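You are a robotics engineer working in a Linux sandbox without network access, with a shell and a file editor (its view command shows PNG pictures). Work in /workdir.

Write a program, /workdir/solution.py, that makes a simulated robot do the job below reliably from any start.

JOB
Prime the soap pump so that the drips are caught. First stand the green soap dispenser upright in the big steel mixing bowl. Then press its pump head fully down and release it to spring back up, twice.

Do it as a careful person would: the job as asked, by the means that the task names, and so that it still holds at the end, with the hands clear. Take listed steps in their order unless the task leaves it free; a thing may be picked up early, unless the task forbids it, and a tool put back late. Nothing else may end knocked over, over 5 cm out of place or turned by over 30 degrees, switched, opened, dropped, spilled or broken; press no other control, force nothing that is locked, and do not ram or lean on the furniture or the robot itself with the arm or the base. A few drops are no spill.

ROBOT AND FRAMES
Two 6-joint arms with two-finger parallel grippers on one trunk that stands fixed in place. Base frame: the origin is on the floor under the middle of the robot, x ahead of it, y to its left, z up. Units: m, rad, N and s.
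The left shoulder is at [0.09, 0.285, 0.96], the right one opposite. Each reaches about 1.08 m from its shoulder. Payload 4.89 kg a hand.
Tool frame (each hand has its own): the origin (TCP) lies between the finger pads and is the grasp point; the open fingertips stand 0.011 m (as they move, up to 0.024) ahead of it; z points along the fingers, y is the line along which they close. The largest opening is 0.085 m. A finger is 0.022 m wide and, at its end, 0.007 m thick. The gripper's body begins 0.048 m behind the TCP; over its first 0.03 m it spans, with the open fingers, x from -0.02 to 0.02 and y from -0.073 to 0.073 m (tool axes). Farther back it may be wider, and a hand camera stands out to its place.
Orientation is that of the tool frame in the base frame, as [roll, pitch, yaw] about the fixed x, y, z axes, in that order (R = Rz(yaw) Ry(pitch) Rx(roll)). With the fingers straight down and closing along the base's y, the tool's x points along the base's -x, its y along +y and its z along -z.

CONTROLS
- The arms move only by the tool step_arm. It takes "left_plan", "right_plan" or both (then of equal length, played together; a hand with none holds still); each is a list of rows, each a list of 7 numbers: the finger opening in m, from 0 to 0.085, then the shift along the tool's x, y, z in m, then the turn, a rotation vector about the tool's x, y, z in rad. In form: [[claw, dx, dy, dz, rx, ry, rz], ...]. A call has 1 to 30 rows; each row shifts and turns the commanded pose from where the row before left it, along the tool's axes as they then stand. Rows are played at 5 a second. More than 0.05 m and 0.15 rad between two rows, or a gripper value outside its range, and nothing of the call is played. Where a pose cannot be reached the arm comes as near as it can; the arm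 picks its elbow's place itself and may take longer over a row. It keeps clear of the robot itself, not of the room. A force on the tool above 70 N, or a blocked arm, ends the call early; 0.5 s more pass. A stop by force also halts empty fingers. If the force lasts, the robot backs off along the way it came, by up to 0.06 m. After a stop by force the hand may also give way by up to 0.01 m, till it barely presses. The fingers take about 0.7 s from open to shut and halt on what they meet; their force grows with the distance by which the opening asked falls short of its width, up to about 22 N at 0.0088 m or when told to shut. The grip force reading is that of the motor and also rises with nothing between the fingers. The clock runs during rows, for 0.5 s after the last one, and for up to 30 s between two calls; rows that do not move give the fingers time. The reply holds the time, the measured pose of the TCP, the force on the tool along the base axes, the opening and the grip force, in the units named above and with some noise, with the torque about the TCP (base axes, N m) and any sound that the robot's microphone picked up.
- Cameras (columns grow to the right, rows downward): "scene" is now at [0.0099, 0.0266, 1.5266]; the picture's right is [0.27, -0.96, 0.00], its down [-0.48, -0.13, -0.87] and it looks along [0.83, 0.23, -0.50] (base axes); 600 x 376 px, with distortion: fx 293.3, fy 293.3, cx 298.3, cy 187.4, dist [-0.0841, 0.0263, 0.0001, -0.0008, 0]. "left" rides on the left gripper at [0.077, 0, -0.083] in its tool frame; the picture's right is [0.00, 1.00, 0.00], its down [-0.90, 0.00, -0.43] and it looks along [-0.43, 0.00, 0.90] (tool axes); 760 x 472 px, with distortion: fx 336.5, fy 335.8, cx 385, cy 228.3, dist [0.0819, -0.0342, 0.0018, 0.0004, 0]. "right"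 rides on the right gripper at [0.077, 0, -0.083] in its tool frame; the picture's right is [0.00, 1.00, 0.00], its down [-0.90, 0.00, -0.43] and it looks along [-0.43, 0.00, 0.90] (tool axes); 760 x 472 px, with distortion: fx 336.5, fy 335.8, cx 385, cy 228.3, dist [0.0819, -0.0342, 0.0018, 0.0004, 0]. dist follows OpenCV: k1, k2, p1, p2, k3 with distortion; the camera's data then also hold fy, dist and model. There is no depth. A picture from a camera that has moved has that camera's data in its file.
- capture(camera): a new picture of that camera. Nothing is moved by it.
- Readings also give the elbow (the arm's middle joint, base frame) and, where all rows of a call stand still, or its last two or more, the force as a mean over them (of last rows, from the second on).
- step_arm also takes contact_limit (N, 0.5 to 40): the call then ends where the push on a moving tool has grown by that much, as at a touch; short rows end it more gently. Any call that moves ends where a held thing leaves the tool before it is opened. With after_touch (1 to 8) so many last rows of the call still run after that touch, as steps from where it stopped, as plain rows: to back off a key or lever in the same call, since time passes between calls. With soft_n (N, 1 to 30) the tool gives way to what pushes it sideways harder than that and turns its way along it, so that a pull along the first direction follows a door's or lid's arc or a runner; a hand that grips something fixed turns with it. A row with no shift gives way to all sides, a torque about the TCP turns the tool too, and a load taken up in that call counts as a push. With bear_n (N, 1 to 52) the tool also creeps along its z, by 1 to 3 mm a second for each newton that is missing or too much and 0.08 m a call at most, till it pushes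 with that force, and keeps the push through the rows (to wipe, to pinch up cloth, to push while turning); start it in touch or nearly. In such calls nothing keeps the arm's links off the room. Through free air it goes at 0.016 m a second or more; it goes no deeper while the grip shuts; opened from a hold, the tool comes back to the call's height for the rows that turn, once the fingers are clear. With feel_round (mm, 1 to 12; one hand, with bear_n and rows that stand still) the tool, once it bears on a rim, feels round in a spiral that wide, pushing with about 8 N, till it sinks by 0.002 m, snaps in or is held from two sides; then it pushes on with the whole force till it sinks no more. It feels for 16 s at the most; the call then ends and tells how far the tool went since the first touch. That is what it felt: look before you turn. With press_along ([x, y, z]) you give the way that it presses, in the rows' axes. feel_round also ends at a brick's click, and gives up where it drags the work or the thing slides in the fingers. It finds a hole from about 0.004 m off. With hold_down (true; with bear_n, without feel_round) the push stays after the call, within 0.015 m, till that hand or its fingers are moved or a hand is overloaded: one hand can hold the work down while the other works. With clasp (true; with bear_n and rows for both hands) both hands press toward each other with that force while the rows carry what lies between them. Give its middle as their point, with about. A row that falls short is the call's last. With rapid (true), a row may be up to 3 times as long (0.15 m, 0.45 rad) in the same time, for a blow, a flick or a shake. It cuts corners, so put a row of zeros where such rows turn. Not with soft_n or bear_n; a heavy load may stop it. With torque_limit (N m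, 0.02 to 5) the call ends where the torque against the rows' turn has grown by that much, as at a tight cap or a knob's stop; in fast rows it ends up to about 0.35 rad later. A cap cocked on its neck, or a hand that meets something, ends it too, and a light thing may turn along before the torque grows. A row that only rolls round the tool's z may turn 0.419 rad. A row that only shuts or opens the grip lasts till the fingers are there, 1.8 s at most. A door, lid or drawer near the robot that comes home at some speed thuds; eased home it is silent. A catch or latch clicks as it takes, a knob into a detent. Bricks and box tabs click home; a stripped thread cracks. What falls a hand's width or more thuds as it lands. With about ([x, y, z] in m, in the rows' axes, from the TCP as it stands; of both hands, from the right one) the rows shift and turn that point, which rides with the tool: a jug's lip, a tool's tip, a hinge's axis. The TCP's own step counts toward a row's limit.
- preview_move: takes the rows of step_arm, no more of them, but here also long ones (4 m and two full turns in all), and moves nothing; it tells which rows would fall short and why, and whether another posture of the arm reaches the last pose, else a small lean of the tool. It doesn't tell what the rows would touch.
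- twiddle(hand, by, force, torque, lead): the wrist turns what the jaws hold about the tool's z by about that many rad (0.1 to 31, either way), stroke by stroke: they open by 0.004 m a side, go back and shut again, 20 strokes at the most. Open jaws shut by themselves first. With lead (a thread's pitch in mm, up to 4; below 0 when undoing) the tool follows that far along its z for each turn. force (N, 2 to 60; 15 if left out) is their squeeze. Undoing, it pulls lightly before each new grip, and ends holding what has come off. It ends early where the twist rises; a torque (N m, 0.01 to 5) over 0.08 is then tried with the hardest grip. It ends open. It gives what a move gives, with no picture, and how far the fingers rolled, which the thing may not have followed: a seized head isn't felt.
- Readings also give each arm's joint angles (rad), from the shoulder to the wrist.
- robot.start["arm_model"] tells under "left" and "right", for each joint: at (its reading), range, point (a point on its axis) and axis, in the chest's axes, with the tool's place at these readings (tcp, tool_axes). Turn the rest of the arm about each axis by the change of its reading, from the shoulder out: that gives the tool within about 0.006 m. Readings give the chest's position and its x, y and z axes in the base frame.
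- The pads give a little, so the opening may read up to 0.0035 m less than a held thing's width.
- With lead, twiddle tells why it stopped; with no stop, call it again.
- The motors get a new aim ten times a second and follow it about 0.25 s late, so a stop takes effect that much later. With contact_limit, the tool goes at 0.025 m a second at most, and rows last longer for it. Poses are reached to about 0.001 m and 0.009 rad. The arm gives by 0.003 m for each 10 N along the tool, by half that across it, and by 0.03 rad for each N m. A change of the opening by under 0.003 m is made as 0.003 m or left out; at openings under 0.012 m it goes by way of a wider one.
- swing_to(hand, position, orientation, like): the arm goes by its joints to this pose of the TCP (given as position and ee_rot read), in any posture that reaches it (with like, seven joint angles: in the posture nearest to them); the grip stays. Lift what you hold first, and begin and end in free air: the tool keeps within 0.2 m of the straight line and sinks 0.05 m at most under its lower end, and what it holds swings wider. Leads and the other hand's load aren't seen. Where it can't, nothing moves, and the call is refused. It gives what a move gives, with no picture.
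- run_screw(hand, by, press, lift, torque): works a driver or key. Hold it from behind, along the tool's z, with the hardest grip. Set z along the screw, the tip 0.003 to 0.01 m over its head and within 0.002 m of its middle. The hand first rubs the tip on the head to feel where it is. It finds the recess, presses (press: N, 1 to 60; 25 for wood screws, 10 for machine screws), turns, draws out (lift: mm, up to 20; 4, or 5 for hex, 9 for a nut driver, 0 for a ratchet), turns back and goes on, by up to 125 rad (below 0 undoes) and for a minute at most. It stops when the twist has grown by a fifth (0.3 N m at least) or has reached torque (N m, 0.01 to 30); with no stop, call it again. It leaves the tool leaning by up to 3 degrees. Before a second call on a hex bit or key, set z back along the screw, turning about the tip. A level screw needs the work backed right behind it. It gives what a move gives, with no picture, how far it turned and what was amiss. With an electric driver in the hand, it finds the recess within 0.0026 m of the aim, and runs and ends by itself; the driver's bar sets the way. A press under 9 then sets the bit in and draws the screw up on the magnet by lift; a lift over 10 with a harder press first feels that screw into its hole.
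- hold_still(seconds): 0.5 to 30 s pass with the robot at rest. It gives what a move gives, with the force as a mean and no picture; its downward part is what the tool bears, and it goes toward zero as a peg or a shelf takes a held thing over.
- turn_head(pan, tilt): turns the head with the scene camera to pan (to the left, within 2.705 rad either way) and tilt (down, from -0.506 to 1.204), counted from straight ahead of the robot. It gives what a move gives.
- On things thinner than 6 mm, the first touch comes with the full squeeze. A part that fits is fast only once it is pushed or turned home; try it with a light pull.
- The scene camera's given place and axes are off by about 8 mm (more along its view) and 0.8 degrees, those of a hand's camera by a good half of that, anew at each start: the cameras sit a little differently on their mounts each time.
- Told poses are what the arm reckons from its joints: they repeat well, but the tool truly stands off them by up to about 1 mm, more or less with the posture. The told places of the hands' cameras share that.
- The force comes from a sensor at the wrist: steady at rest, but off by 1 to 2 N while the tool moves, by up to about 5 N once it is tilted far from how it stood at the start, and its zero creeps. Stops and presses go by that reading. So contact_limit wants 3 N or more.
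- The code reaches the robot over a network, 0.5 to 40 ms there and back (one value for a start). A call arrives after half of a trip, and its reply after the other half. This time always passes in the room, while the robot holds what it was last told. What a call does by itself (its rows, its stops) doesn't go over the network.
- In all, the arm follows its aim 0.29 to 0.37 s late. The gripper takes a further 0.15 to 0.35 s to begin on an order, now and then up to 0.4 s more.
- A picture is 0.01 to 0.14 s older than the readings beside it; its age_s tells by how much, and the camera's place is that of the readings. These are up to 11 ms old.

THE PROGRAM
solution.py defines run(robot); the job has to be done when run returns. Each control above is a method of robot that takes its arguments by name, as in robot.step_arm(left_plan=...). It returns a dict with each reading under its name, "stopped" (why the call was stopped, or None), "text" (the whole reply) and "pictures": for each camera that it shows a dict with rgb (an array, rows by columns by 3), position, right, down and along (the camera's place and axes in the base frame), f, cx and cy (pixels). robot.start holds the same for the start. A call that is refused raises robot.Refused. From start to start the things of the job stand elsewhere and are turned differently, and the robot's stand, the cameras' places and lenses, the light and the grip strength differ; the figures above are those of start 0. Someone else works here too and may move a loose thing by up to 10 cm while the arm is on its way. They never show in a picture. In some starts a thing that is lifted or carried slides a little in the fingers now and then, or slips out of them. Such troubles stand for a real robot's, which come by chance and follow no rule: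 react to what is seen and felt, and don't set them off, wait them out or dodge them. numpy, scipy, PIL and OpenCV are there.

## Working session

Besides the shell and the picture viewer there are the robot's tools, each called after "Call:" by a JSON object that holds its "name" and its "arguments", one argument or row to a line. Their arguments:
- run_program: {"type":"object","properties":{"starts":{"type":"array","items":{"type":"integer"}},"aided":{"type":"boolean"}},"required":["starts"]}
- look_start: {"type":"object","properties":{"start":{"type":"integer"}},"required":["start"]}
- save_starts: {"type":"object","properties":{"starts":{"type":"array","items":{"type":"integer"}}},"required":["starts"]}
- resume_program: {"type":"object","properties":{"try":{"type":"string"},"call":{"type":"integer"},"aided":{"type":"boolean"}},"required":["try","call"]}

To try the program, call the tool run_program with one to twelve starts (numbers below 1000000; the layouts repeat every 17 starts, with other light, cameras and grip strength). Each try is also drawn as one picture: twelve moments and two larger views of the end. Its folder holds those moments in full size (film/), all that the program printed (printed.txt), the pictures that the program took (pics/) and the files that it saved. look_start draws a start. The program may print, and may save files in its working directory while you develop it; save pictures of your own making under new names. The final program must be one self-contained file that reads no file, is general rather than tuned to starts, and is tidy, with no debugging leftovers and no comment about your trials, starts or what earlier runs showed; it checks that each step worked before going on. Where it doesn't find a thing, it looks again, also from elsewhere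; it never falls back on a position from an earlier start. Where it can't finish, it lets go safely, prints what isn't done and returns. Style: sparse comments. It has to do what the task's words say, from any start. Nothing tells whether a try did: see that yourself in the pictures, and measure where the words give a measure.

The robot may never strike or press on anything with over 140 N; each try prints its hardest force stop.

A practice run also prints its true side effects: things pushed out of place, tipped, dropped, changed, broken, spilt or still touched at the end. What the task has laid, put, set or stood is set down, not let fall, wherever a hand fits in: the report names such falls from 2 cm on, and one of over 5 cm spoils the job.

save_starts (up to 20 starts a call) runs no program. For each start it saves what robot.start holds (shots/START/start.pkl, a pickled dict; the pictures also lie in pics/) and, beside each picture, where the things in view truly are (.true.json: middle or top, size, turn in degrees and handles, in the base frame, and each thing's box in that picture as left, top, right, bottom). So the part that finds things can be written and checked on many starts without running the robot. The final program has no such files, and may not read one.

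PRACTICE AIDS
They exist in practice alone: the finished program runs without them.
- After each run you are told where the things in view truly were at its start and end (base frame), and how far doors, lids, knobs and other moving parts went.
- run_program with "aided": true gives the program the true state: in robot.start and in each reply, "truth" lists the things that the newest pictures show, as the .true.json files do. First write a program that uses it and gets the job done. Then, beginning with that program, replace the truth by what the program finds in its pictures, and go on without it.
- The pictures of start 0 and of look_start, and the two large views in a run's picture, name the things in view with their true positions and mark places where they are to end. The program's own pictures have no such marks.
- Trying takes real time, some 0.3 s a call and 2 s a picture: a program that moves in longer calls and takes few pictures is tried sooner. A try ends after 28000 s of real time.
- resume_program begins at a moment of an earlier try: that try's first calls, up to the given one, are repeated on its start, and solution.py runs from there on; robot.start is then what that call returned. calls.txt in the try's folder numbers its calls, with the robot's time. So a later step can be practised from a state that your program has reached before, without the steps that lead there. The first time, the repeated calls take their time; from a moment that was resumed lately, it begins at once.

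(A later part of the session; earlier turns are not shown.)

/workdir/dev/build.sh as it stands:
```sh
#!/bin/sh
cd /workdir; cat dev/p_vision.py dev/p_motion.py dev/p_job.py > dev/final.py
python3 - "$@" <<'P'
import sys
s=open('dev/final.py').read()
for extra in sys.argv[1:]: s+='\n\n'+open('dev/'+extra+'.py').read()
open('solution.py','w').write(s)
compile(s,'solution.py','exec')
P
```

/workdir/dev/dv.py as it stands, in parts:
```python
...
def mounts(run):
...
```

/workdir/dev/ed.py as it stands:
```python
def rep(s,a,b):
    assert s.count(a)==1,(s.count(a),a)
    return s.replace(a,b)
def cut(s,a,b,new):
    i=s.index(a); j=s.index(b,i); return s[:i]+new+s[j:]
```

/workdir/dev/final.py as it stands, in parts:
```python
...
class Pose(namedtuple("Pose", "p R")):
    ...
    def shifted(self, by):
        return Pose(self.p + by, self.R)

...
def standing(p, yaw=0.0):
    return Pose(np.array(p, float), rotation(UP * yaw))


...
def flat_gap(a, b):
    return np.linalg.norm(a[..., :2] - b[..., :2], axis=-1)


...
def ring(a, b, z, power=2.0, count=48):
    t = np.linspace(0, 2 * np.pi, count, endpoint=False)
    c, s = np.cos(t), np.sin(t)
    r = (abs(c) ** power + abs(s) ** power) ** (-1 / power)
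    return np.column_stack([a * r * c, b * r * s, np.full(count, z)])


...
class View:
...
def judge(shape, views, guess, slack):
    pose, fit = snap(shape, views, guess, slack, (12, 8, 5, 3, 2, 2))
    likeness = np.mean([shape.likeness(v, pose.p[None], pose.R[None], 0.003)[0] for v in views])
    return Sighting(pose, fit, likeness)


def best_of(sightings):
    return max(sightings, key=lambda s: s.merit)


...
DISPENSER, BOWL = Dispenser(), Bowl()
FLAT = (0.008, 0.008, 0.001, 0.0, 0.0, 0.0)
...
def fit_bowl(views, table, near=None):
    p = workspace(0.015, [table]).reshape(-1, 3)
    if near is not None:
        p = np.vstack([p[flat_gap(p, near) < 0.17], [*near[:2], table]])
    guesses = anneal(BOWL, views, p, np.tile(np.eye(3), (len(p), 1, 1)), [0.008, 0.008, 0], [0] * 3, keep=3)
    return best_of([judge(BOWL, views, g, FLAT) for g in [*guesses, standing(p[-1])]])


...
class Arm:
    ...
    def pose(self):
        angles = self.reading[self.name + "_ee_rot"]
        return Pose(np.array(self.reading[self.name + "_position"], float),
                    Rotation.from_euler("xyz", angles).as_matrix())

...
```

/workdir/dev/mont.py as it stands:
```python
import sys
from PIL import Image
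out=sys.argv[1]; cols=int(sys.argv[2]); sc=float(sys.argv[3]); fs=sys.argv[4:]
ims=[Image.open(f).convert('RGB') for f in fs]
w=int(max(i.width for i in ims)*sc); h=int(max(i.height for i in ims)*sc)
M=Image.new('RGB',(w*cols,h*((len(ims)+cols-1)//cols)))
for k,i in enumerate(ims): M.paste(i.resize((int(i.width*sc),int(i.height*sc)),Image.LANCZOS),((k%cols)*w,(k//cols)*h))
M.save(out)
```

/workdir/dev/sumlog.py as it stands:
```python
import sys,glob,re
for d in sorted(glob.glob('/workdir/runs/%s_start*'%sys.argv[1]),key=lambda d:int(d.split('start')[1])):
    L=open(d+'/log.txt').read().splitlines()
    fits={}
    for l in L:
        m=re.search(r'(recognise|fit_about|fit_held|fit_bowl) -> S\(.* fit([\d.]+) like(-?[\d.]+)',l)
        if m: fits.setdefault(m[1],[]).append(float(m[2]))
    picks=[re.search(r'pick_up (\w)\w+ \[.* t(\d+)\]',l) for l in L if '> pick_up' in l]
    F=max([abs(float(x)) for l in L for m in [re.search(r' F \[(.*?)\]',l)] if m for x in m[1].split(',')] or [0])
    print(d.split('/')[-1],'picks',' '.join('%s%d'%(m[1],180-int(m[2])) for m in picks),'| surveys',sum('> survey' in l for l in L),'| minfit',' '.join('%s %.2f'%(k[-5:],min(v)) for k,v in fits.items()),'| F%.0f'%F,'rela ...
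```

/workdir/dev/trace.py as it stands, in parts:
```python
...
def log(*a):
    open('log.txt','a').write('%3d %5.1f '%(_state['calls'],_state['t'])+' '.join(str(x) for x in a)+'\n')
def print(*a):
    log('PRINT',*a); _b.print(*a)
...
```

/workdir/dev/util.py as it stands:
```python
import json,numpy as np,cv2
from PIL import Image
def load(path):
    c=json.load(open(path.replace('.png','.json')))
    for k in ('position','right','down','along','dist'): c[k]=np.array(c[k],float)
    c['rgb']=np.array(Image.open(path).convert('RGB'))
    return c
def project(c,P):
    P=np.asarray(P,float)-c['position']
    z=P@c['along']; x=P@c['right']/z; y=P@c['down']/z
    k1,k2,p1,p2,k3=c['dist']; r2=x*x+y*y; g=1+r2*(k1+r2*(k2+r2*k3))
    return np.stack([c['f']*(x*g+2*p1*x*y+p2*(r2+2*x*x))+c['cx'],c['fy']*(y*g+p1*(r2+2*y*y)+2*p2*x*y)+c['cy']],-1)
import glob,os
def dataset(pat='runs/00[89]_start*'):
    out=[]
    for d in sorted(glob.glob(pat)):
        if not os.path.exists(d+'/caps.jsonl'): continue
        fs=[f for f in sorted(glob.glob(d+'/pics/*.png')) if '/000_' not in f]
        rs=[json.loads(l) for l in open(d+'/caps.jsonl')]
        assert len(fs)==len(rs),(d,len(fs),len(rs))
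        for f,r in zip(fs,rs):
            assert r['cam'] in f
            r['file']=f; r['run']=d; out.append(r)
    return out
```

Call:
{"name": "run_program", "arguments": {
  "starts": [2,3,7,9,10,12,14,15],
  "aided": true
}}

```text
start 2: the program ran to its end; ended at 122 s after 88 calls; force stops 0; side effects: none; picture: runs/020_start2/film.png
truly, at the start (base frame, m): soap dispenser middle [0.947, -0.163, 0.818], turned -131.0 degrees; mixing bowl top [0.854, 0.288, 0.754], turned -50.0 degrees; soap dispenser pump middle [0.953, -0.156, 0.908], slid to -0.0 (shut 0.0, open 0.013)
truly, at the end (base frame, m): soap dispenser middle [0.855, 0.287, 0.822], turned 156.0 degrees; soap dispenser pump middle [0.864, 0.283, 0.912], slid to -0.0 (shut 0.0, open 0.013)
truly, parts that move: soap dispenser pump slides from 0 (shut) to 13 (open) mm: -0 at the start, -0 to 13 on the way, -0 at the end
the dispenser isn't where it was
the dispenser isn't where it was
press 1: down 11 mm to the stop, 24 N
press 2: down 11 mm to the stop, 23 N

start 3: the program ran to its end; ended at 144 s after 96 calls; force stops 0; side effects: none; picture: runs/020_start3/film.png
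truly, at the start (base frame, m): soap dispenser middle [0.935, -0.263, 0.818], turned -157.0 degrees; mixing bowl top [0.849, 0.26, 0.754], turned -44.0 degrees; soap dispenser pump middle [0.944, -0.259, 0.908], slid to -0.0 (shut 0.0, open 0.013)
truly, at the end (base frame, m): soap dispenser middle [0.85, 0.26, 0.822], turned -162.0 degrees; soap dispenser pump middle [0.859, 0.264, 0.912], slid to -0.0 (shut 0.0, open 0.013)
truly, parts that move: soap dispenser pump slides from 0 (shut) to 13 (open) mm: -0 at the start, -0 to 13 on the way, -0 at the end
the dispenser isn't where it was
the dispenser slipped
the dispenser slipped
the dispenser isn't where it was
press 1: down 14 mm to the stop, 18 N
press 2: down 14 mm to the stop, 18 N

start 7: the program ran to its end; ended at 102 s after 69 calls; force stops 0; side effects: none; picture: runs/020_start7/film.png
truly, at the start (base frame, m): soap dispenser middle [0.831, -0.059, 0.818], turned -74.0 degrees; mixing bowl top [0.813, 0.208, 0.754], turned 77.0 degrees; soap dispenser pump middle [0.828, -0.05, 0.908], slid to -0.0 (shut 0.0, open 0.013)
truly, at the end (base frame, m): soap dispenser middle [0.814, 0.208, 0.822], turned -74.0 degrees; soap dispenser pump middle [0.811, 0.217, 0.912], slid to -0.0 (shut 0.0, open 0.013)
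truly, parts that move: soap dispenser pump slides from 0 (shut) to 13 (open) mm: -0 at the start, -0 to 13 on the way, -0 at the end
the dispenser isn't where it was
the dispenser isn't where it was
press 1: down 15 mm to the stop, 22 N
press 2: down 15 mm to the stop, 19 N

start 9: the program ran to its end; ended at 165 s after 105 calls; force stops 0; side effects: none; picture: runs/020_start9/film.png
truly, at the start (base frame, m): soap dispenser middle [0.952, -0.156, 0.818], turned 81.0 degrees; soap dispenser pump middle [0.95, -0.166, 0.908], slid to -0.0 (shut 0.0, open 0.013)
truly, at the end (base frame, m): soap dispenser middle [0.958, 0.297, 0.822], turned 6.0 degrees; soap dispenser pump middle [0.948, 0.296, 0.912], slid to -0.0 (shut 0.0, open 0.013)
truly, parts that move: soap dispenser pump slides from 0 (shut) to 13 (open) mm: -0 at the start, -0 to 13 on the way, -0 at the end
the dispenser isn't where it was
the dispenser isn't where it was
press 1: down 13 mm to the stop, 19 N
press 2: down 12 mm to the stop, 19 N

start 10: the program ran to its end; ended at 167 s after 99 calls; force stops 0; side effects: none; picture: runs/020_start10/film.png
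truly, at the start (base frame, m): soap dispenser middle [0.784, -0.188, 0.818], turned 72.0 degrees; mixing bowl top [0.847, 0.221, 0.754], turned 6.0 degrees; soap dispenser pump middle [0.781, -0.197, 0.908], slid to -0.0 (shut 0.0, open 0.013)
truly, at the end (base frame, m): soap dispenser middle [0.847, 0.218, 0.822], turned 74.0 degrees; mixing bowl top [0.847, 0.221, 0.754], turned 6.0 degrees; soap dispenser pump middle [0.844, 0.209, 0.912], slid to -0.0 (shut 0.0, open 0.013)
truly, parts that move: soap dispenser pump slides from 0 (shut) to 13 (open) mm: -0 at the start, -0 to 13 on the way, -0 at the end
the dispenser isn't where it was
the dispenser slipped
the dispenser slipped
the dispenser isn't where it was
press 1: down 15 mm to the stop, 17 N
press 2: down 14 mm to the stop, 18 N

start 12: the program ran to its end; ended at 108 s after 69 calls; force stops 0; side effects: none; picture: runs/020_start12/film.png
truly, at the start (base frame, m): soap dispenser middle [0.985, -0.262, 0.818], turned -160.0 degrees; mixing bowl top [0.881, 0.041, 0.754], turned 177.0 degrees; soap dispenser pump middle [0.994, -0.259, 0.908], slid to -0.0 (shut 0.0, open 0.013)
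truly, at the end (base frame, m): soap dispenser middle [0.88, 0.041, 0.822], turned -160.0 degrees; soap dispenser pump middle [0.889, 0.044, 0.912], slid to -0.0 (shut 0.0, open 0.013)
truly, parts that move: soap dispenser pump slides from 0 (shut) to 13 (open) mm: -0 at the start, -0 to 13 on the way, -0 at the end
the dispenser isn't where it was
the dispenser isn't where it was
press 1: down 15 mm to the stop, 21 N
press 2: down 14 mm to the stop, 17 N

start 14: the program ran to its end; ended at 112 s after 75 calls; force stops 0; side effects: none; picture: runs/020_start14/film.png
truly, at the start (base frame, m): soap dispenser middle [0.792, -0.086, 0.818], turned 93.0 degrees; soap dispenser pump middle [0.793, -0.096, 0.908], slid to -0.0 (shut 0.0, open 0.013)
truly, at the end (base frame, m): soap dispenser middle [0.92, 0.299, 0.822], turned 103.0 degrees; soap dispenser pump middle [0.923, 0.289, 0.912], slid to -0.0 (shut 0.0, open 0.013)
truly, parts that move: soap dispenser pump slides from 0 (shut) to 13 (open) mm: -0 at the start, -0 to 13 on the way, -0 at the end
the dispenser isn't where it was
the dispenser isn't where it was
press 1: down 15 mm to the stop, 22 N
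press 2: down 15 mm to the stop, 22 N

start 15: the program ran to its end; ended at 104 s after 69 calls; force stops 0; side effects: none; picture: runs/020_start15/film.png
truly, at the start (base frame, m): soap dispenser middle [0.879, 0.055, 0.818], turned 167.0 degrees; mixing bowl top [0.842, 0.363, 0.754], turned 26.0 degrees; soap dispenser pump middle [0.889, 0.053, 0.908], slid to -0.0 (shut 0.0, open 0.013); steel mixing bowl middle [0.842, 0.363, 0.802], turned 26.0 degrees
truly, at the end (base frame, m): soap dispenser middle [0.845, 0.362, 0.822], turned 167.0 degrees; soap dispenser pump middle [0.854, 0.36, 0.912], slid to -0.0 (shut 0.0, open 0.013)
truly, parts that move: soap dispenser pump slides from 0 (shut) to 13 (open) mm: -0 at the start, -0 to 13 on the way, -0 at the end
the dispenser isn't where it was
the dispenser isn't where it was
press 1: down 12 mm to the stop, 20 N
press 2: down 12 mm to the stop, 21 N
```

```bash
cd /workdir; python3 dev/sumlog.py 020; grep -n 'goal_on_table\|> pick_up\|> carry\|FAKE' runs/020_start9/log.txt | cut -c1-150 | head -24; python3 -m pyflakes dev/final.py 2>&1 | head; python3 - <<'E'
import re
s=open('/workdir/dev/final.py').read()
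for n in sorted(set(re.findall(r'def (\w+)',s))|set(re.findall(r'^([A-Z_]+)\b',s,re.M))|set(re.findall(r', ([A-Z_]{3,})\b',s))):
    if len(re.findall(r'\b'+n+r'\b',s))<2: print('unused',n)
E
```

```text
020_start2 picks r20 r20 l20 | surveys 1 | minfit gnise 0.81 _bowl 0.00 about 0.12 _held 0.77 | F24 relay 5.9  
020_start3 picks r50 r50 r50 l20 | surveys 1 | minfit gnise 0.76 _bowl 0.00 about 0.20 _held 0.24 | F18  6.4  
020_start7 picks r50 l20 | surveys 1 | minfit gnise 0.84 _bowl 0.00 about 0.29 _held 0.82 | F22  3.9  
020_start9 picks l50 r20 l20 l20 | surveys 1 | minfit gnise 0.86 _bowl 0.34 about 0.19 _held 0.75 | F19 relay 6.4  
020_start10 picks l30 l30 l20 l20 | surveys 1 | minfit gnise 0.70 _bowl 0.00 about 0.21 _held 0.73 | F18  6.3  
020_start12 picks r20 r20 | surveys 1 | minfit gnise 0.80 _bowl 0.00 about 0.11 _held 0.75 | F21  3.8  
020_start14 picks l50 l20 | surveys 1 | minfit gnise 0.78 _bowl 0.00 about 0.21 _held 0.75 | F22  4.3  
020_start15 picks l20 l20 | surveys 1 | minfit gnise 0.84 _bowl 0.00 about 0.04 _held 0.86 | F21  3.9  
17:  9  11.1 FAKE dispenser [-0.089  0.023  0.   ]
19:  9  11.1 > pick_up left [-0.004 -0.005 0.131 y50 t130]
34: 18  30.2    goal_on_table -> [0.880 0.060 0.748 y-174 t0] 
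35: 18  30.2 > pick_up right [0.003 -0.000 0.133 y170 t160]
42: 24  42.0 FAKE bowl [0.033 0.041 0.   ]
43: 24  42.0 > carry right ([0.952 -0.156 0.774 y-99 t0])
51: 27  43.5    goal_on_table -> [0.880 0.060 0.749 y-174 t0] 
52: 27  43.5 > carry right ([0.880 0.060 0.774 y-174 t0])
59: 30  48.3    goal_on_table -> [0.880 0.060 0.749 y-174 t0] 
60: 30  48.3 > carry right ([0.880 0.060 0.774 y-174 t0])
64: 31  49.9 > carry right ([0.880 0.060 0.761 y-174 t0])
77: 38  65.3 > pick_up left [0.003 -0.000 0.133 y180 t160]
84: 44  77.0 > carry left ([0.880 0.061 0.775 y-174 t0])
90: 46  78.2 > carry left ([0.905 0.135 0.775 y-174 t0])
98: 49  80.4 > carry left ([0.906 0.135 0.775 y-174 t0],[0.906 0.135 0.880 y-174 t0],[0.960 0.301 0.880 y-174 t0])
106: 53  86.6 > carry left ([0.960 0.301 0.880 y-174 t0],[0.958 0.298 0.880 y-174 t0])
111: 55  89.5 > carry left ([0.958 0.298 0.766 y-174 t0])
123: 61  99.2 FAKE both [-0.031 -0.012  0.   ]
139: 66 103.4 > pick_up left [0.003 -0.000 0.133 y180 t160]
146: 72 114.2 > carry left ([0.927 0.286 0.779 y-174 t0])
152: 74 115.7 > carry left ([0.928 0.285 0.880 y-174 t0],[0.958 0.298 0.880 y-174 t0])
159: 77 119.6 > carry left ([0.958 0.299 0.880 y-174 t0],[0.958 0.298 0.880 y-174 t0])
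164: 79 122.5 > carry left ([0.958 0.298 0.766 y-174 t0])
python3.13: No module named pyflakes
unused run
```

```bash
cd /workdir; sed -n 123,138p runs/020_start9/log.txt | cut -c1-130; grep -B6 -A5 'fit_held.*fit0.[0-4]' runs/020_start3/log.txt | cut -c1-140; ls runs/020_start9/pics/*.png | sed 's/.*\///' | tail -18 | tr '\n' ' '
```

```text
 61  99.2 FAKE both [-0.031 -0.012  0.   ]
 61  99.2 > prime
 61  99.2    plan_press -> (left,[0.934 0.285 0.944 y-9 t172]) 
 62 101.4        step l 6 [0.934, 0.2862, 0.9937] F [-0.6, 0.2, -0.2] o 0.0 
 63 101.4        truth left ([0.957, 0.299, 0.822], 6.0, 0) ([0.957, 0.298, 0.802], 0)
 63 101.4    fit_about -> S([0.920 0.291 0.758 y-169 t13] fit0.32 like0.96) 
 63 101.4 PRINT the dispenser isn't where it was
 63 101.4 > find_dispenser
 65 103.4        truth left ([0.957, 0.299, 0.822], 6.0, 0) ([0.957, 0.298, 0.802], 0)
 65 103.4    fit_standing -> S([0.959 0.299 0.753 y-173 t0] fit0.84 like1.29) 
 65 103.4    recognise -> S([0.957 0.300 0.754 y-174 t0] fit0.86 like1.29) 
 65 103.4    find_dispenser -> (left,view) 
 65 103.4    fit_bowl -> S([0.965 0.299 0.749 y0 t0] fit0.45 like0.10) 
 66 103.4        truth right ([0.957, 0.299, 0.822], 6.0, 0) ([0.957, 0.298, 0.802], 0)
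 66 103.4    fit_bowl -> S([0.961 0.291 0.750 y0 t0] fit0.71 like0.49) 
 66 103.4 > move_dispenser
 25  31.6 > carry right ([0.878 0.086 0.776 y23 t0])
 26  34.7        step r 10 [0.9, -0.0798, 0.9094] F [3.6, -1.9, 2.3] o 0.0232 
 26  34.7    carry -> False 
 26  34.7 PRINT the dispenser slipped
 26  34.7 > let_go right
 27  34.7        truth right ([0.906, -0.097, 0.821], -157.0, 12) ([0.849, 0.26, 0.802], 0)
 27  34.7    fit_held -> S([0.952 -0.087 0.741 y18 t13] fit0.24 like0.92) 
 27  34.7 > release right
 29  39.6 > find_dispenser
 31  42.1        truth right ([0.909, -0.112, 0.818], -159.0, 0) ([0.849, 0.26, 0.802], 0)
 31  42.1    fit_standing -> S([0.908 -0.112 0.752 y21 t0] fit0.90 like1.59) 
 31  42.1    recognise -> S([0.909 -0.112 0.751 y21 t0] fit0.91 like1.59) 
--
 41  55.0 > carry right ([0.878 0.086 0.776 y22 t0])
 42  58.0        step r 10 [0.8709, 0.0827, 0.9096] F [3.9, -1.7, 1.9] o 0.0229 
 42  58.0    carry -> False 
 42  58.0 PRINT the dispenser slipped
 42  58.0 > let_go right
 43  58.0        truth right ([0.879, 0.065, 0.821], -160.0, 12) ([0.849, 0.26, 0.802], 0)
 43  58.0    fit_held -> S([0.961 0.098 0.739 y22 t19] fit0.25 like1.02) 
 43  58.0 > release right
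 45  62.6 > find_dispenser
 48  70.6        truth left ([0.883, 0.05, 0.818], -161.0, 0) ([0.849, 0.26, 0.802], 0)
 48  70.6    fit_standing -> S([0.881 0.051 0.752 y18 t0] fit0.75 like1.66) 
 48  70.6    recognise -> S([0.882 0.051 0.749 y18 t0] fit0.85 like1.68) 
047_left.png 050_left.png 054_left.png 057_left.png 060_left.png 061_right.png 066_left.png 076_left.png 078_left.png 080_left.png 081_right.png 084_left.png 088_left.png 091_left.png 095_left.png 105_left.png 107_left.png 127_left.png 
```

```bash
cd /workdir; for d in runs/020_start* runs/016_start1*; do echo -n "${d#runs/0}: "; grep -B1 '> prime' $d/log.txt | grep -o 'fit0.*' | tr '\n' ' '; grep -B2 'FAKE both' $d/log.txt | grep fit_bowl | grep -o 'fit0.*' | tr '\n' ' '; tail -5 $d/log.txt | grep fit_bowl | grep -o 'fit0.*' | tr '\n' ' '; echo; done; python3 dev/mont.py /tmp/m.png 2 0.7 runs/020_start9/pics/076_left.png runs/020_start9/pics/080_left.png
```

```text
20_start10: fit0.93 like0.82)  fit0.88 like0.78)  fit0.92 like0.80)  
20_start12: fit0.83 like0.96)  fit0.86 like0.96)  fit0.90 like0.96)  
20_start14: fit0.89 like0.83)  fit0.87 like0.80)  fit0.91 like0.81)  
20_start15: fit0.87 like0.72)  fit0.91 like0.74)  fit0.87 like0.75)  
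20_start2: fit0.68 like0.36)  fit0.96 like0.84)  fit0.95 like0.84)  
20_start3: fit0.88 like0.83)  fit0.96 like0.90)  fit0.95 like0.90)  
20_start7: fit0.92 like0.90)  fit0.93 like1.00)  fit0.93 like1.00)  
20_start9: fit0.98 like0.87)  fit0.94 like0.89)  fit0.97 like0.87)  
16_start112: fit0.89 like0.85)  fit0.90 like0.86)  
16_start113: fit0.89 like0.86)  fit0.89 like0.83)  
16_start114: fit0.83 like0.75)  fit0.80 like0.70)  
16_start115: fit0.90 like0.89)  fit0.91 like0.92)  
16_start116: fit0.92 like0.77)  fit0.90 like0.77)  
16_start117: fit0.92 like0.95)  fit0.92 like0.93)  
16_start118: fit0.92 like0.97)  fit0.88 like0.96)  
16_start119: fit0.93 like0.61)  fit0.95 like0.70)  
16_start120: fit0.89 like0.84)  fit0.89 like0.85)  
16_start121: fit0.93 like0.83)  fit0.93 like0.87)  
16_start122: fit0.87 like0.86)  fit0.88 like0.87)  
16_start123: fit0.90 like0.79)  fit0.87 like0.75)  
```

View /tmp/m.png

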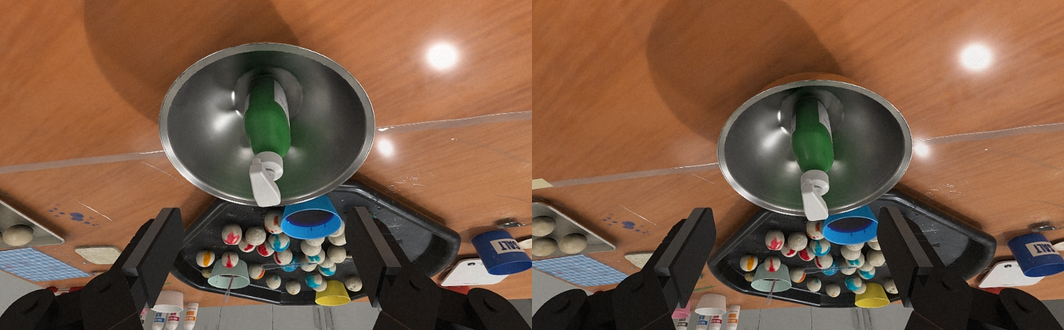

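```bash
cd /workdir; cat > dev/t2.py <<'E'
exec(open('/workdir/dev/dv.py').read())
import ast,time
def fit2(views, table, near=None):
    best=fit_bowl(views,table,near)
    return best_of([best,*(judge(BOWL, views, best.pose.shifted(d), FLAT) for d in ring(0.009,0.009,0,count=4))])
rng=np.random.default_rng(1); res=[]
for run in sorted(glob.glob('runs/020_start*')):
    L=open(run+'/log.txt').read().splitlines()
    fs=[f for f in sorted(glob.glob(run+'/pics/*.png')) if '/000_' not in f]
    tr=[(i,l) for i,l in enumerate(L) if ' truth ' in l]; M=mounts(run); B=None
    for f,(i,l) in zip(fs,tr):
        m=re.search(r'truth (\w+) (\(\[.*?\], .*?\)|None) (.*)',l); b=ast.literal_eval(m[3]); B=b or B
        if m[1]=='scene' or not B or not any('fit_bowl' in x for x in L[i+1:i+5]): continue
        v=View(load(f),M[m[1]]); t=np.array([*B[0][:2],0.75]); near=t+rng.uniform(-0.06,0.06,3)*[1,1,0]
        a=fit_bowl([v],0.75,near); c=fit2([v],0.75,near)
        res.append((np.linalg.norm(v.eye-t),flat_gap(a.pose.p,t),a.fit,a.likeness,flat_gap(c.pose.p,t),c.fit,c.likeness))
R=np.array(res); np.save('/tmp/R.npy',R)
for k,n in ((1,'old'),(4,'new')):
    near=R[:,0]<0.6; ok=(R[:,k+1]>0.6)&(R[:,k+2]>0.25); far=R[:,k+1]>0.45
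    print(n,'near',near.sum(),'accepted',(ok&near).sum(),'errs',np.round(np.sort(R[ok&near,k])[-4:],3),'| far',(~near).sum(),'accepted',(far&~near).sum(),np.round(np.sort(R[far&~near,k])[-5:],3))
E
time python3 dev/t2.py
```

```text
old near 71 accepted 43 errs [0.004 0.004 0.004 0.006] | far 28 accepted 28 [0.013 0.013 0.015 0.02  0.024]
new near 71 accepted 47 errs [0.004 0.004 0.004 0.006] | far 28 accepted 28 [0.013 0.013 0.015 0.02  0.022]
real	0m16.813s
user	0m16.317s
sys	0m0.596s
```

```bash
cd /workdir; python3 - <<'E'
exec(open('dev/ed.py').read())
s=open('dev/p_vision.py').read()
s=rep(s,'''    return best_of([judge(BOWL, views, g, FLAT) for g in [*guesses, standing(p[-1])]])
''','''    best = best_of([judge(BOWL, views, g, FLAT) for g in [*guesses, standing(p[-1])]])
    return best_of([best, *(judge(BOWL, views, best.pose.shifted(by), FLAT) for by in ring(0.009, 0.009, 0, count=4))])
''')
open('dev/p_vision.py','w').write(s)
E
sh dev/build.sh trace; awk 'length>120{print FILENAME": "FNR}' dev/final.py; cp -r dev/p_*.py /tmp/
```

```text
(no output)
```

Call:
{"name": "run_program", "arguments": {
  "starts": [2001,2002,2003,2004,2005,2006,2007,2008,2009,2010,2011,2012]
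}}

```text
start 2001: the program ran to its end; ended at 105 s after 65 calls; force stops 0; side effects: none; picture: runs/021_start2001/film.png
truly, at the start (base frame, m): soap dispenser middle [0.985, -0.262, 0.818], turned -160.0 degrees; mixing bowl top [0.881, 0.041, 0.754], turned 177.0 degrees; soap dispenser pump middle [0.994, -0.259, 0.908], slid to -0.0 (shut 0.0, open 0.013)
truly, at the end (base frame, m): soap dispenser middle [0.883, 0.041, 0.822], turned -164.0 degrees; soap dispenser pump middle [0.892, 0.043, 0.912], slid to -0.0 (shut 0.0, open 0.013)
truly, parts that move: soap dispenser pump slides from 0 (shut) to 13 (open) mm: -0 at the start, -0 to 13 on the way, -0 at the end
the dispenser slipped
press 1: down 14 mm to the stop, 17 N
press 2: down 14 mm to the stop, 17 N

start 2002: the program ran to its end; ended at 84 s after 54 calls; force stops 0; side effects: none; picture: runs/021_start2002/film.png
truly, at the start (base frame, m): soap dispenser middle [0.941, -0.116, 0.818], turned 10.0 degrees; mixing bowl top [0.817, 0.206, 0.754], turned 2.0 degrees; soap dispenser pump middle [0.931, -0.118, 0.908], slid to -0.0 (shut 0.0, open 0.013)
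truly, at the end (base frame, m): soap dispenser middle [0.817, 0.205, 0.822], turned 20.0 degrees; soap dispenser pump middle [0.808, 0.202, 0.912], slid to -0.0 (shut 0.0, open 0.013)
truly, parts that move: soap dispenser pump slides from 0 (shut) to 13 (open) mm: -0 at the start, -0 to 13 on the way, -0 at the end
press 1: down 15 mm to the stop, 18 N
press 2: down 15 mm to the stop, 22 N

start 2003: the program ran to its end; ended at 90 s after 57 calls; force stops 0; side effects: none; picture: runs/021_start2003/film.png
truly, at the start (base frame, m): soap dispenser middle [0.792, -0.086, 0.818], turned 93.0 degrees; mixing bowl top [0.921, 0.299, 0.754], turned -146.0 degrees; soap dispenser pump middle [0.792, -0.096, 0.908], slid to -0.0 (shut 0.0, open 0.013)
truly, at the end (base frame, m): soap dispenser middle [0.921, 0.299, 0.822], turned 103.0 degrees; mixing bowl top [0.921, 0.299, 0.754], turned -146.0 degrees; soap dispenser pump middle [0.924, 0.289, 0.912], slid to -0.0 (shut 0.0, open 0.013)
truly, parts that move: soap dispenser pump slides from 0 (shut) to 13 (open) mm: -0 at the start, -0 to 13 on the way, -0 at the end
press 1: down 15 mm to the stop, 22 N
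press 2: down 15 mm to the stop, 22 N

start 2004: the program ran to its end; ended at 79 s after 53 calls; force stops 0; side effects: none; picture: runs/021_start2004/film.png
truly, at the start (base frame, m): soap dispenser middle [0.879, 0.055, 0.818], turned 167.0 degrees; mixing bowl top [0.842, 0.363, 0.754], turned 26.0 degrees; soap dispenser pump middle [0.889, 0.053, 0.908], slid to -0.0 (shut 0.0, open 0.013)
truly, at the end (base frame, m): soap dispenser middle [0.844, 0.361, 0.822], turned 167.0 degrees; soap dispenser pump middle [0.854, 0.359, 0.912], slid to -0.0 (shut 0.0, open 0.013)
truly, parts that move: soap dispenser pump slides from 0 (shut) to 13 (open) mm: -0 at the start, -0 to 13 on the way, -0 at the end
press 1: down 14 mm to the stop, 19 N
press 2: down 14 mm to the stop, 20 N

start 2005: the program ran to its end; ended at 87 s after 55 calls; force stops 0; side effects: none; picture: runs/021_start2005/film.png
truly, at the start (base frame, m): soap dispenser middle [0.754, -0.197, 0.818], turned -97.0 degrees; mixing bowl top [0.761, 0.255, 0.754], turned 10.0 degrees; soap dispenser pump middle [0.755, -0.187, 0.908], slid to -0.0 (shut 0.0, open 0.013); steel mixing bowl middle [0.761, 0.255, 0.802], turned 10.0 degrees
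truly, at the end (base frame, m): soap dispenser middle [0.761, 0.254, 0.822], turned -107.0 degrees; mixing bowl top [0.761, 0.255, 0.754], turned 10.0 degrees; soap dispenser pump middle [0.764, 0.264, 0.912], slid to -0.0 (shut 0.0, open 0.013)
truly, parts that move: soap dispenser pump slides from 0 (shut) to 13 (open) mm: -0 at the start, -0 to 13 on the way, -0 at the end
press 1: down 13 mm to the stop, 23 N
press 2: down 14 mm to the stop, 22 N

start 2006: the program ran to its end; ended at 106 s after 66 calls; force stops 0; side effects: none; picture: runs/021_start2006/film.png
truly, at the start (base frame, m): soap dispenser middle [0.933, 0.02, 0.818], turned 95.0 degrees; soap dispenser pump middle [0.934, 0.01, 0.908], slid to -0.0 (shut 0.0, open 0.013)
truly, at the end (base frame, m): soap dispenser middle [0.954, 0.262, 0.822], turned 96.0 degrees; soap dispenser pump middle [0.956, 0.253, 0.912], slid to -0.0 (shut 0.0, open 0.013)
truly, parts that move: soap dispenser pump slides from 0 (shut) to 13 (open) mm: -0 at the start, -0 to 13 on the way, -0 at the end
the dispenser slipped
press 1: down 14 mm to the stop, 20 N
press 2: down 14 mm to the stop, 20 N

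start 2007: the program ran to its end; ended at 196 s after 121 calls; force stops 0; side effects: none; picture: runs/021_start2007/film.png
truly, at the start (base frame, m): soap dispenser middle [0.78, -0.118, 0.818], turned 178.0 degrees; mixing bowl top [0.845, 0.3, 0.754], turned 93.0 degrees; soap dispenser pump middle [0.79, -0.118, 0.908], slid to -0.0 (shut 0.0, open 0.013)
truly, at the end (base frame, m): soap dispenser middle [0.846, 0.3, 0.822], turned -177.0 degrees; soap dispenser pump middle [0.855, 0.3, 0.912], slid to -0.0 (shut 0.0, open 0.013)
truly, parts that move: soap dispenser pump slides from 0 (shut) to 13 (open) mm: -0 at the start, -0 to 13 on the way, -0 at the end
the dispenser slipped
the dispenser slipped
the dispenser slipped
the dispenser slipped
the dispenser slipped
press 1: down 15 mm to the stop, 17 N
press 2: down 15 mm to the stop, 17 N

start 2008: the program ran to its end; ended at 108 s after 74 calls; force stops 0; side effects: none; picture: runs/021_start2008/film.png
truly, at the start (base frame, m): soap dispenser middle [0.947, -0.163, 0.818], turned -131.0 degrees; mixing bowl top [0.854, 0.288, 0.754], turned -50.0 degrees; soap dispenser pump middle [0.953, -0.156, 0.908], slid to -0.0 (shut 0.0, open 0.013); steel mixing bowl middle [0.854, 0.288, 0.802], turned -50.0 degrees
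truly, at the end (base frame, m): soap dispenser middle [0.852, 0.286, 0.822], turned 155.0 degrees; soap dispenser pump middle [0.861, 0.282, 0.912], slid to -0.0 (shut 0.0, open 0.013)
truly, parts that move: soap dispenser pump slides from 0 (shut) to 13 (open) mm: -0 at the start, -0 to 13 on the way, -0 at the end
press 1: down 13 mm to the stop, 20 N
press 2: down 13 mm to the stop, 19 N

start 2009: the program ran to its end; ended at 90 s after 56 calls; force stops 0; side effects: none; picture: runs/021_start2009/film.png
truly, at the start (base frame, m): soap dispenser middle [0.935, -0.263, 0.818], turned -158.0 degrees; mixing bowl top [0.849, 0.26, 0.754], turned -44.0 degrees; soap dispenser pump middle [0.944, -0.259, 0.908], slid to -0.0 (shut 0.0, open 0.013)
truly, at the end (base frame, m): soap dispenser middle [0.852, 0.26, 0.822], turned -147.0 degrees; soap dispenser pump middle [0.86, 0.265, 0.912], slid to -0.0 (shut 0.0, open 0.013)
truly, parts that move: soap dispenser pump slides from 0 (shut) to 13 (open) mm: -0 at the start, -0 to 13 on the way, -0 at the end
press 1: down 14 mm to the stop, 24 N
press 2: down 15 mm to the stop, 18 N

start 2010: the program ran to its end; ended at 112 s after 71 calls; force stops 0; side effects: none; picture: runs/021_start2010/film.png
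truly, at the start (base frame, m): soap dispenser middle [0.807, -0.103, 0.818], turned 24.0 degrees; mixing bowl top [0.879, 0.364, 0.754], turned -89.0 degrees; soap dispenser pump middle [0.798, -0.107, 0.908], slid to -0.0 (shut 0.0, open 0.013)
truly, at the end (base frame, m): soap dispenser middle [0.881, 0.364, 0.822], turned 27.0 degrees; soap dispenser pump middle [0.872, 0.359, 0.912], slid to -0.0 (shut 0.0, open 0.013)
truly, parts that move: soap dispenser pump slides from 0 (shut) to 13 (open) mm: -0 at the start, -0 to 13 on the way, -0 at the end
the dispenser slipped
press 1: down 15 mm to the stop, 23 N
press 2: down 15 mm to the stop, 21 N

start 2011: the program ran to its end; ended at 85 s after 54 calls; force stops 0; side effects: none; picture: runs/021_start2011/film.png
truly, at the start (base frame, m): soap dispenser middle [0.9, -0.282, 0.818], turned 0.0 degrees; mixing bowl top [0.787, 0.188, 0.754], turned 10.0 degrees; soap dispenser pump middle [0.89, -0.282, 0.908], slid to -0.0 (shut 0.0, open 0.013)
truly, at the end (base frame, m): soap dispenser middle [0.788, 0.188, 0.822], turned 5.0 degrees; soap dispenser pump middle [0.778, 0.187, 0.912], slid to -0.0 (shut 0.0, open 0.013)
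truly, parts that move: soap dispenser pump slides from 0 (shut) to 13 (open) mm: -0 at the start, -0 to 13 on the way, -0 at the end
press 1: down 14 mm to the stop, 18 N
press 2: down 14 mm to the stop, 20 N

start 2012: the program ran to its end; ended at 113 s after 73 calls; force stops 0; side effects: none; picture: runs/021_start2012/film.png
truly, at the start (base frame, m): soap dispenser middle [0.904, -0.273, 0.818], turned -126.0 degrees; mixing bowl top [0.832, 0.287, 0.754], turned -54.0 degrees; soap dispenser pump middle [0.91, -0.265, 0.908], slid to -0.0 (shut 0.0, open 0.013)
truly, at the end (base frame, m): soap dispenser middle [0.832, 0.287, 0.822], turned -117.0 degrees; soap dispenser pump middle [0.837, 0.295, 0.912], slid to -0.0 (shut 0.0, open 0.013)
truly, parts that move: soap dispenser pump slides from 0 (shut) to 13 (open) mm: -0 at the start, -0 to 13 on the way, -0 at the end
the dispenser slipped
press 1: down 15 mm to the stop, 22 N
press 2: down 16 mm to the stop, 19 N
```

```bash
cd /workdir; cat dev/build.sh; python3 dev/sumlog.py 021 | head -80; sh dev/build.sh; wc -l solution.py; grep -n "trace\|open(\|log.txt\|truth" solution.py
```

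```text
#!/bin/sh
cd /workdir; cat dev/p_vision.py dev/p_motion.py dev/p_job.py > dev/final.py
python3 - "$@" <<'P'
import sys
s=open('dev/final.py').read()
for extra in sys.argv[1:]: s+='\n\n'+open('dev/'+extra+'.py').read()
open('solution.py','w').write(s)
compile(s,'solution.py','exec')
P
021_start2001 picks r30 r20 | surveys 1 | minfit gnise 0.77 _bowl 0.00 about 0.79 _held 0.69 | F18  5.1  
021_start2002 picks r30 | surveys 1 | minfit gnise 0.82 _bowl 0.00 about 0.82 _held 0.77 | F21  4.0  
021_start2003 picks l20 | surveys 1 | minfit gnise 0.79 _bowl 0.00 about 0.82 _held 0.82 | F22  4.2  
021_start2004 picks l20 | surveys 1 | minfit gnise 0.85 _bowl 0.00 about 0.78 _held 0.74 | F20  4.0  
021_start2005 picks r30 | surveys 1 | minfit gnise 0.83 _bowl 0.33 about 0.77 _held 0.72 | F23  4.2  
021_start2006 picks l30 l30 | surveys 1 | minfit gnise 0.86 _bowl 0.00 about 0.76 _held 0.72 | F20  5.1  
021_start2007 picks l20 l20 l20 l20 l20 l20 | surveys 1 | minfit gnise 0.78 _bowl 0.00 about 0.78 _held 0.70 | F18  10.5  
021_start2008 picks r20 l20 | surveys 1 | minfit gnise 0.80 _bowl 0.00 about 0.82 _held 0.76 | F20 relay 6.3  
021_start2009 picks r50 | surveys 1 | minfit gnise 0.81 _bowl 0.00 about 0.69 _held 0.68 | F24  4.1  
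021_start2010 picks l20 l20 | surveys 1 | minfit gnise 0.85 _bowl 0.54 about 0.84 _held 0.78 | F23  5.3  
021_start2011 picks r30 | surveys 1 | minfit gnise 0.82 _bowl 0.00 about 0.70 _held 0.69 | F19  4.0  
021_start2012 picks r50 r50 | surveys 1 | minfit gnise 0.84 _bowl 0.16 about 0.72 _held 0.24 | F23  5.8  
1166 solution.py
```

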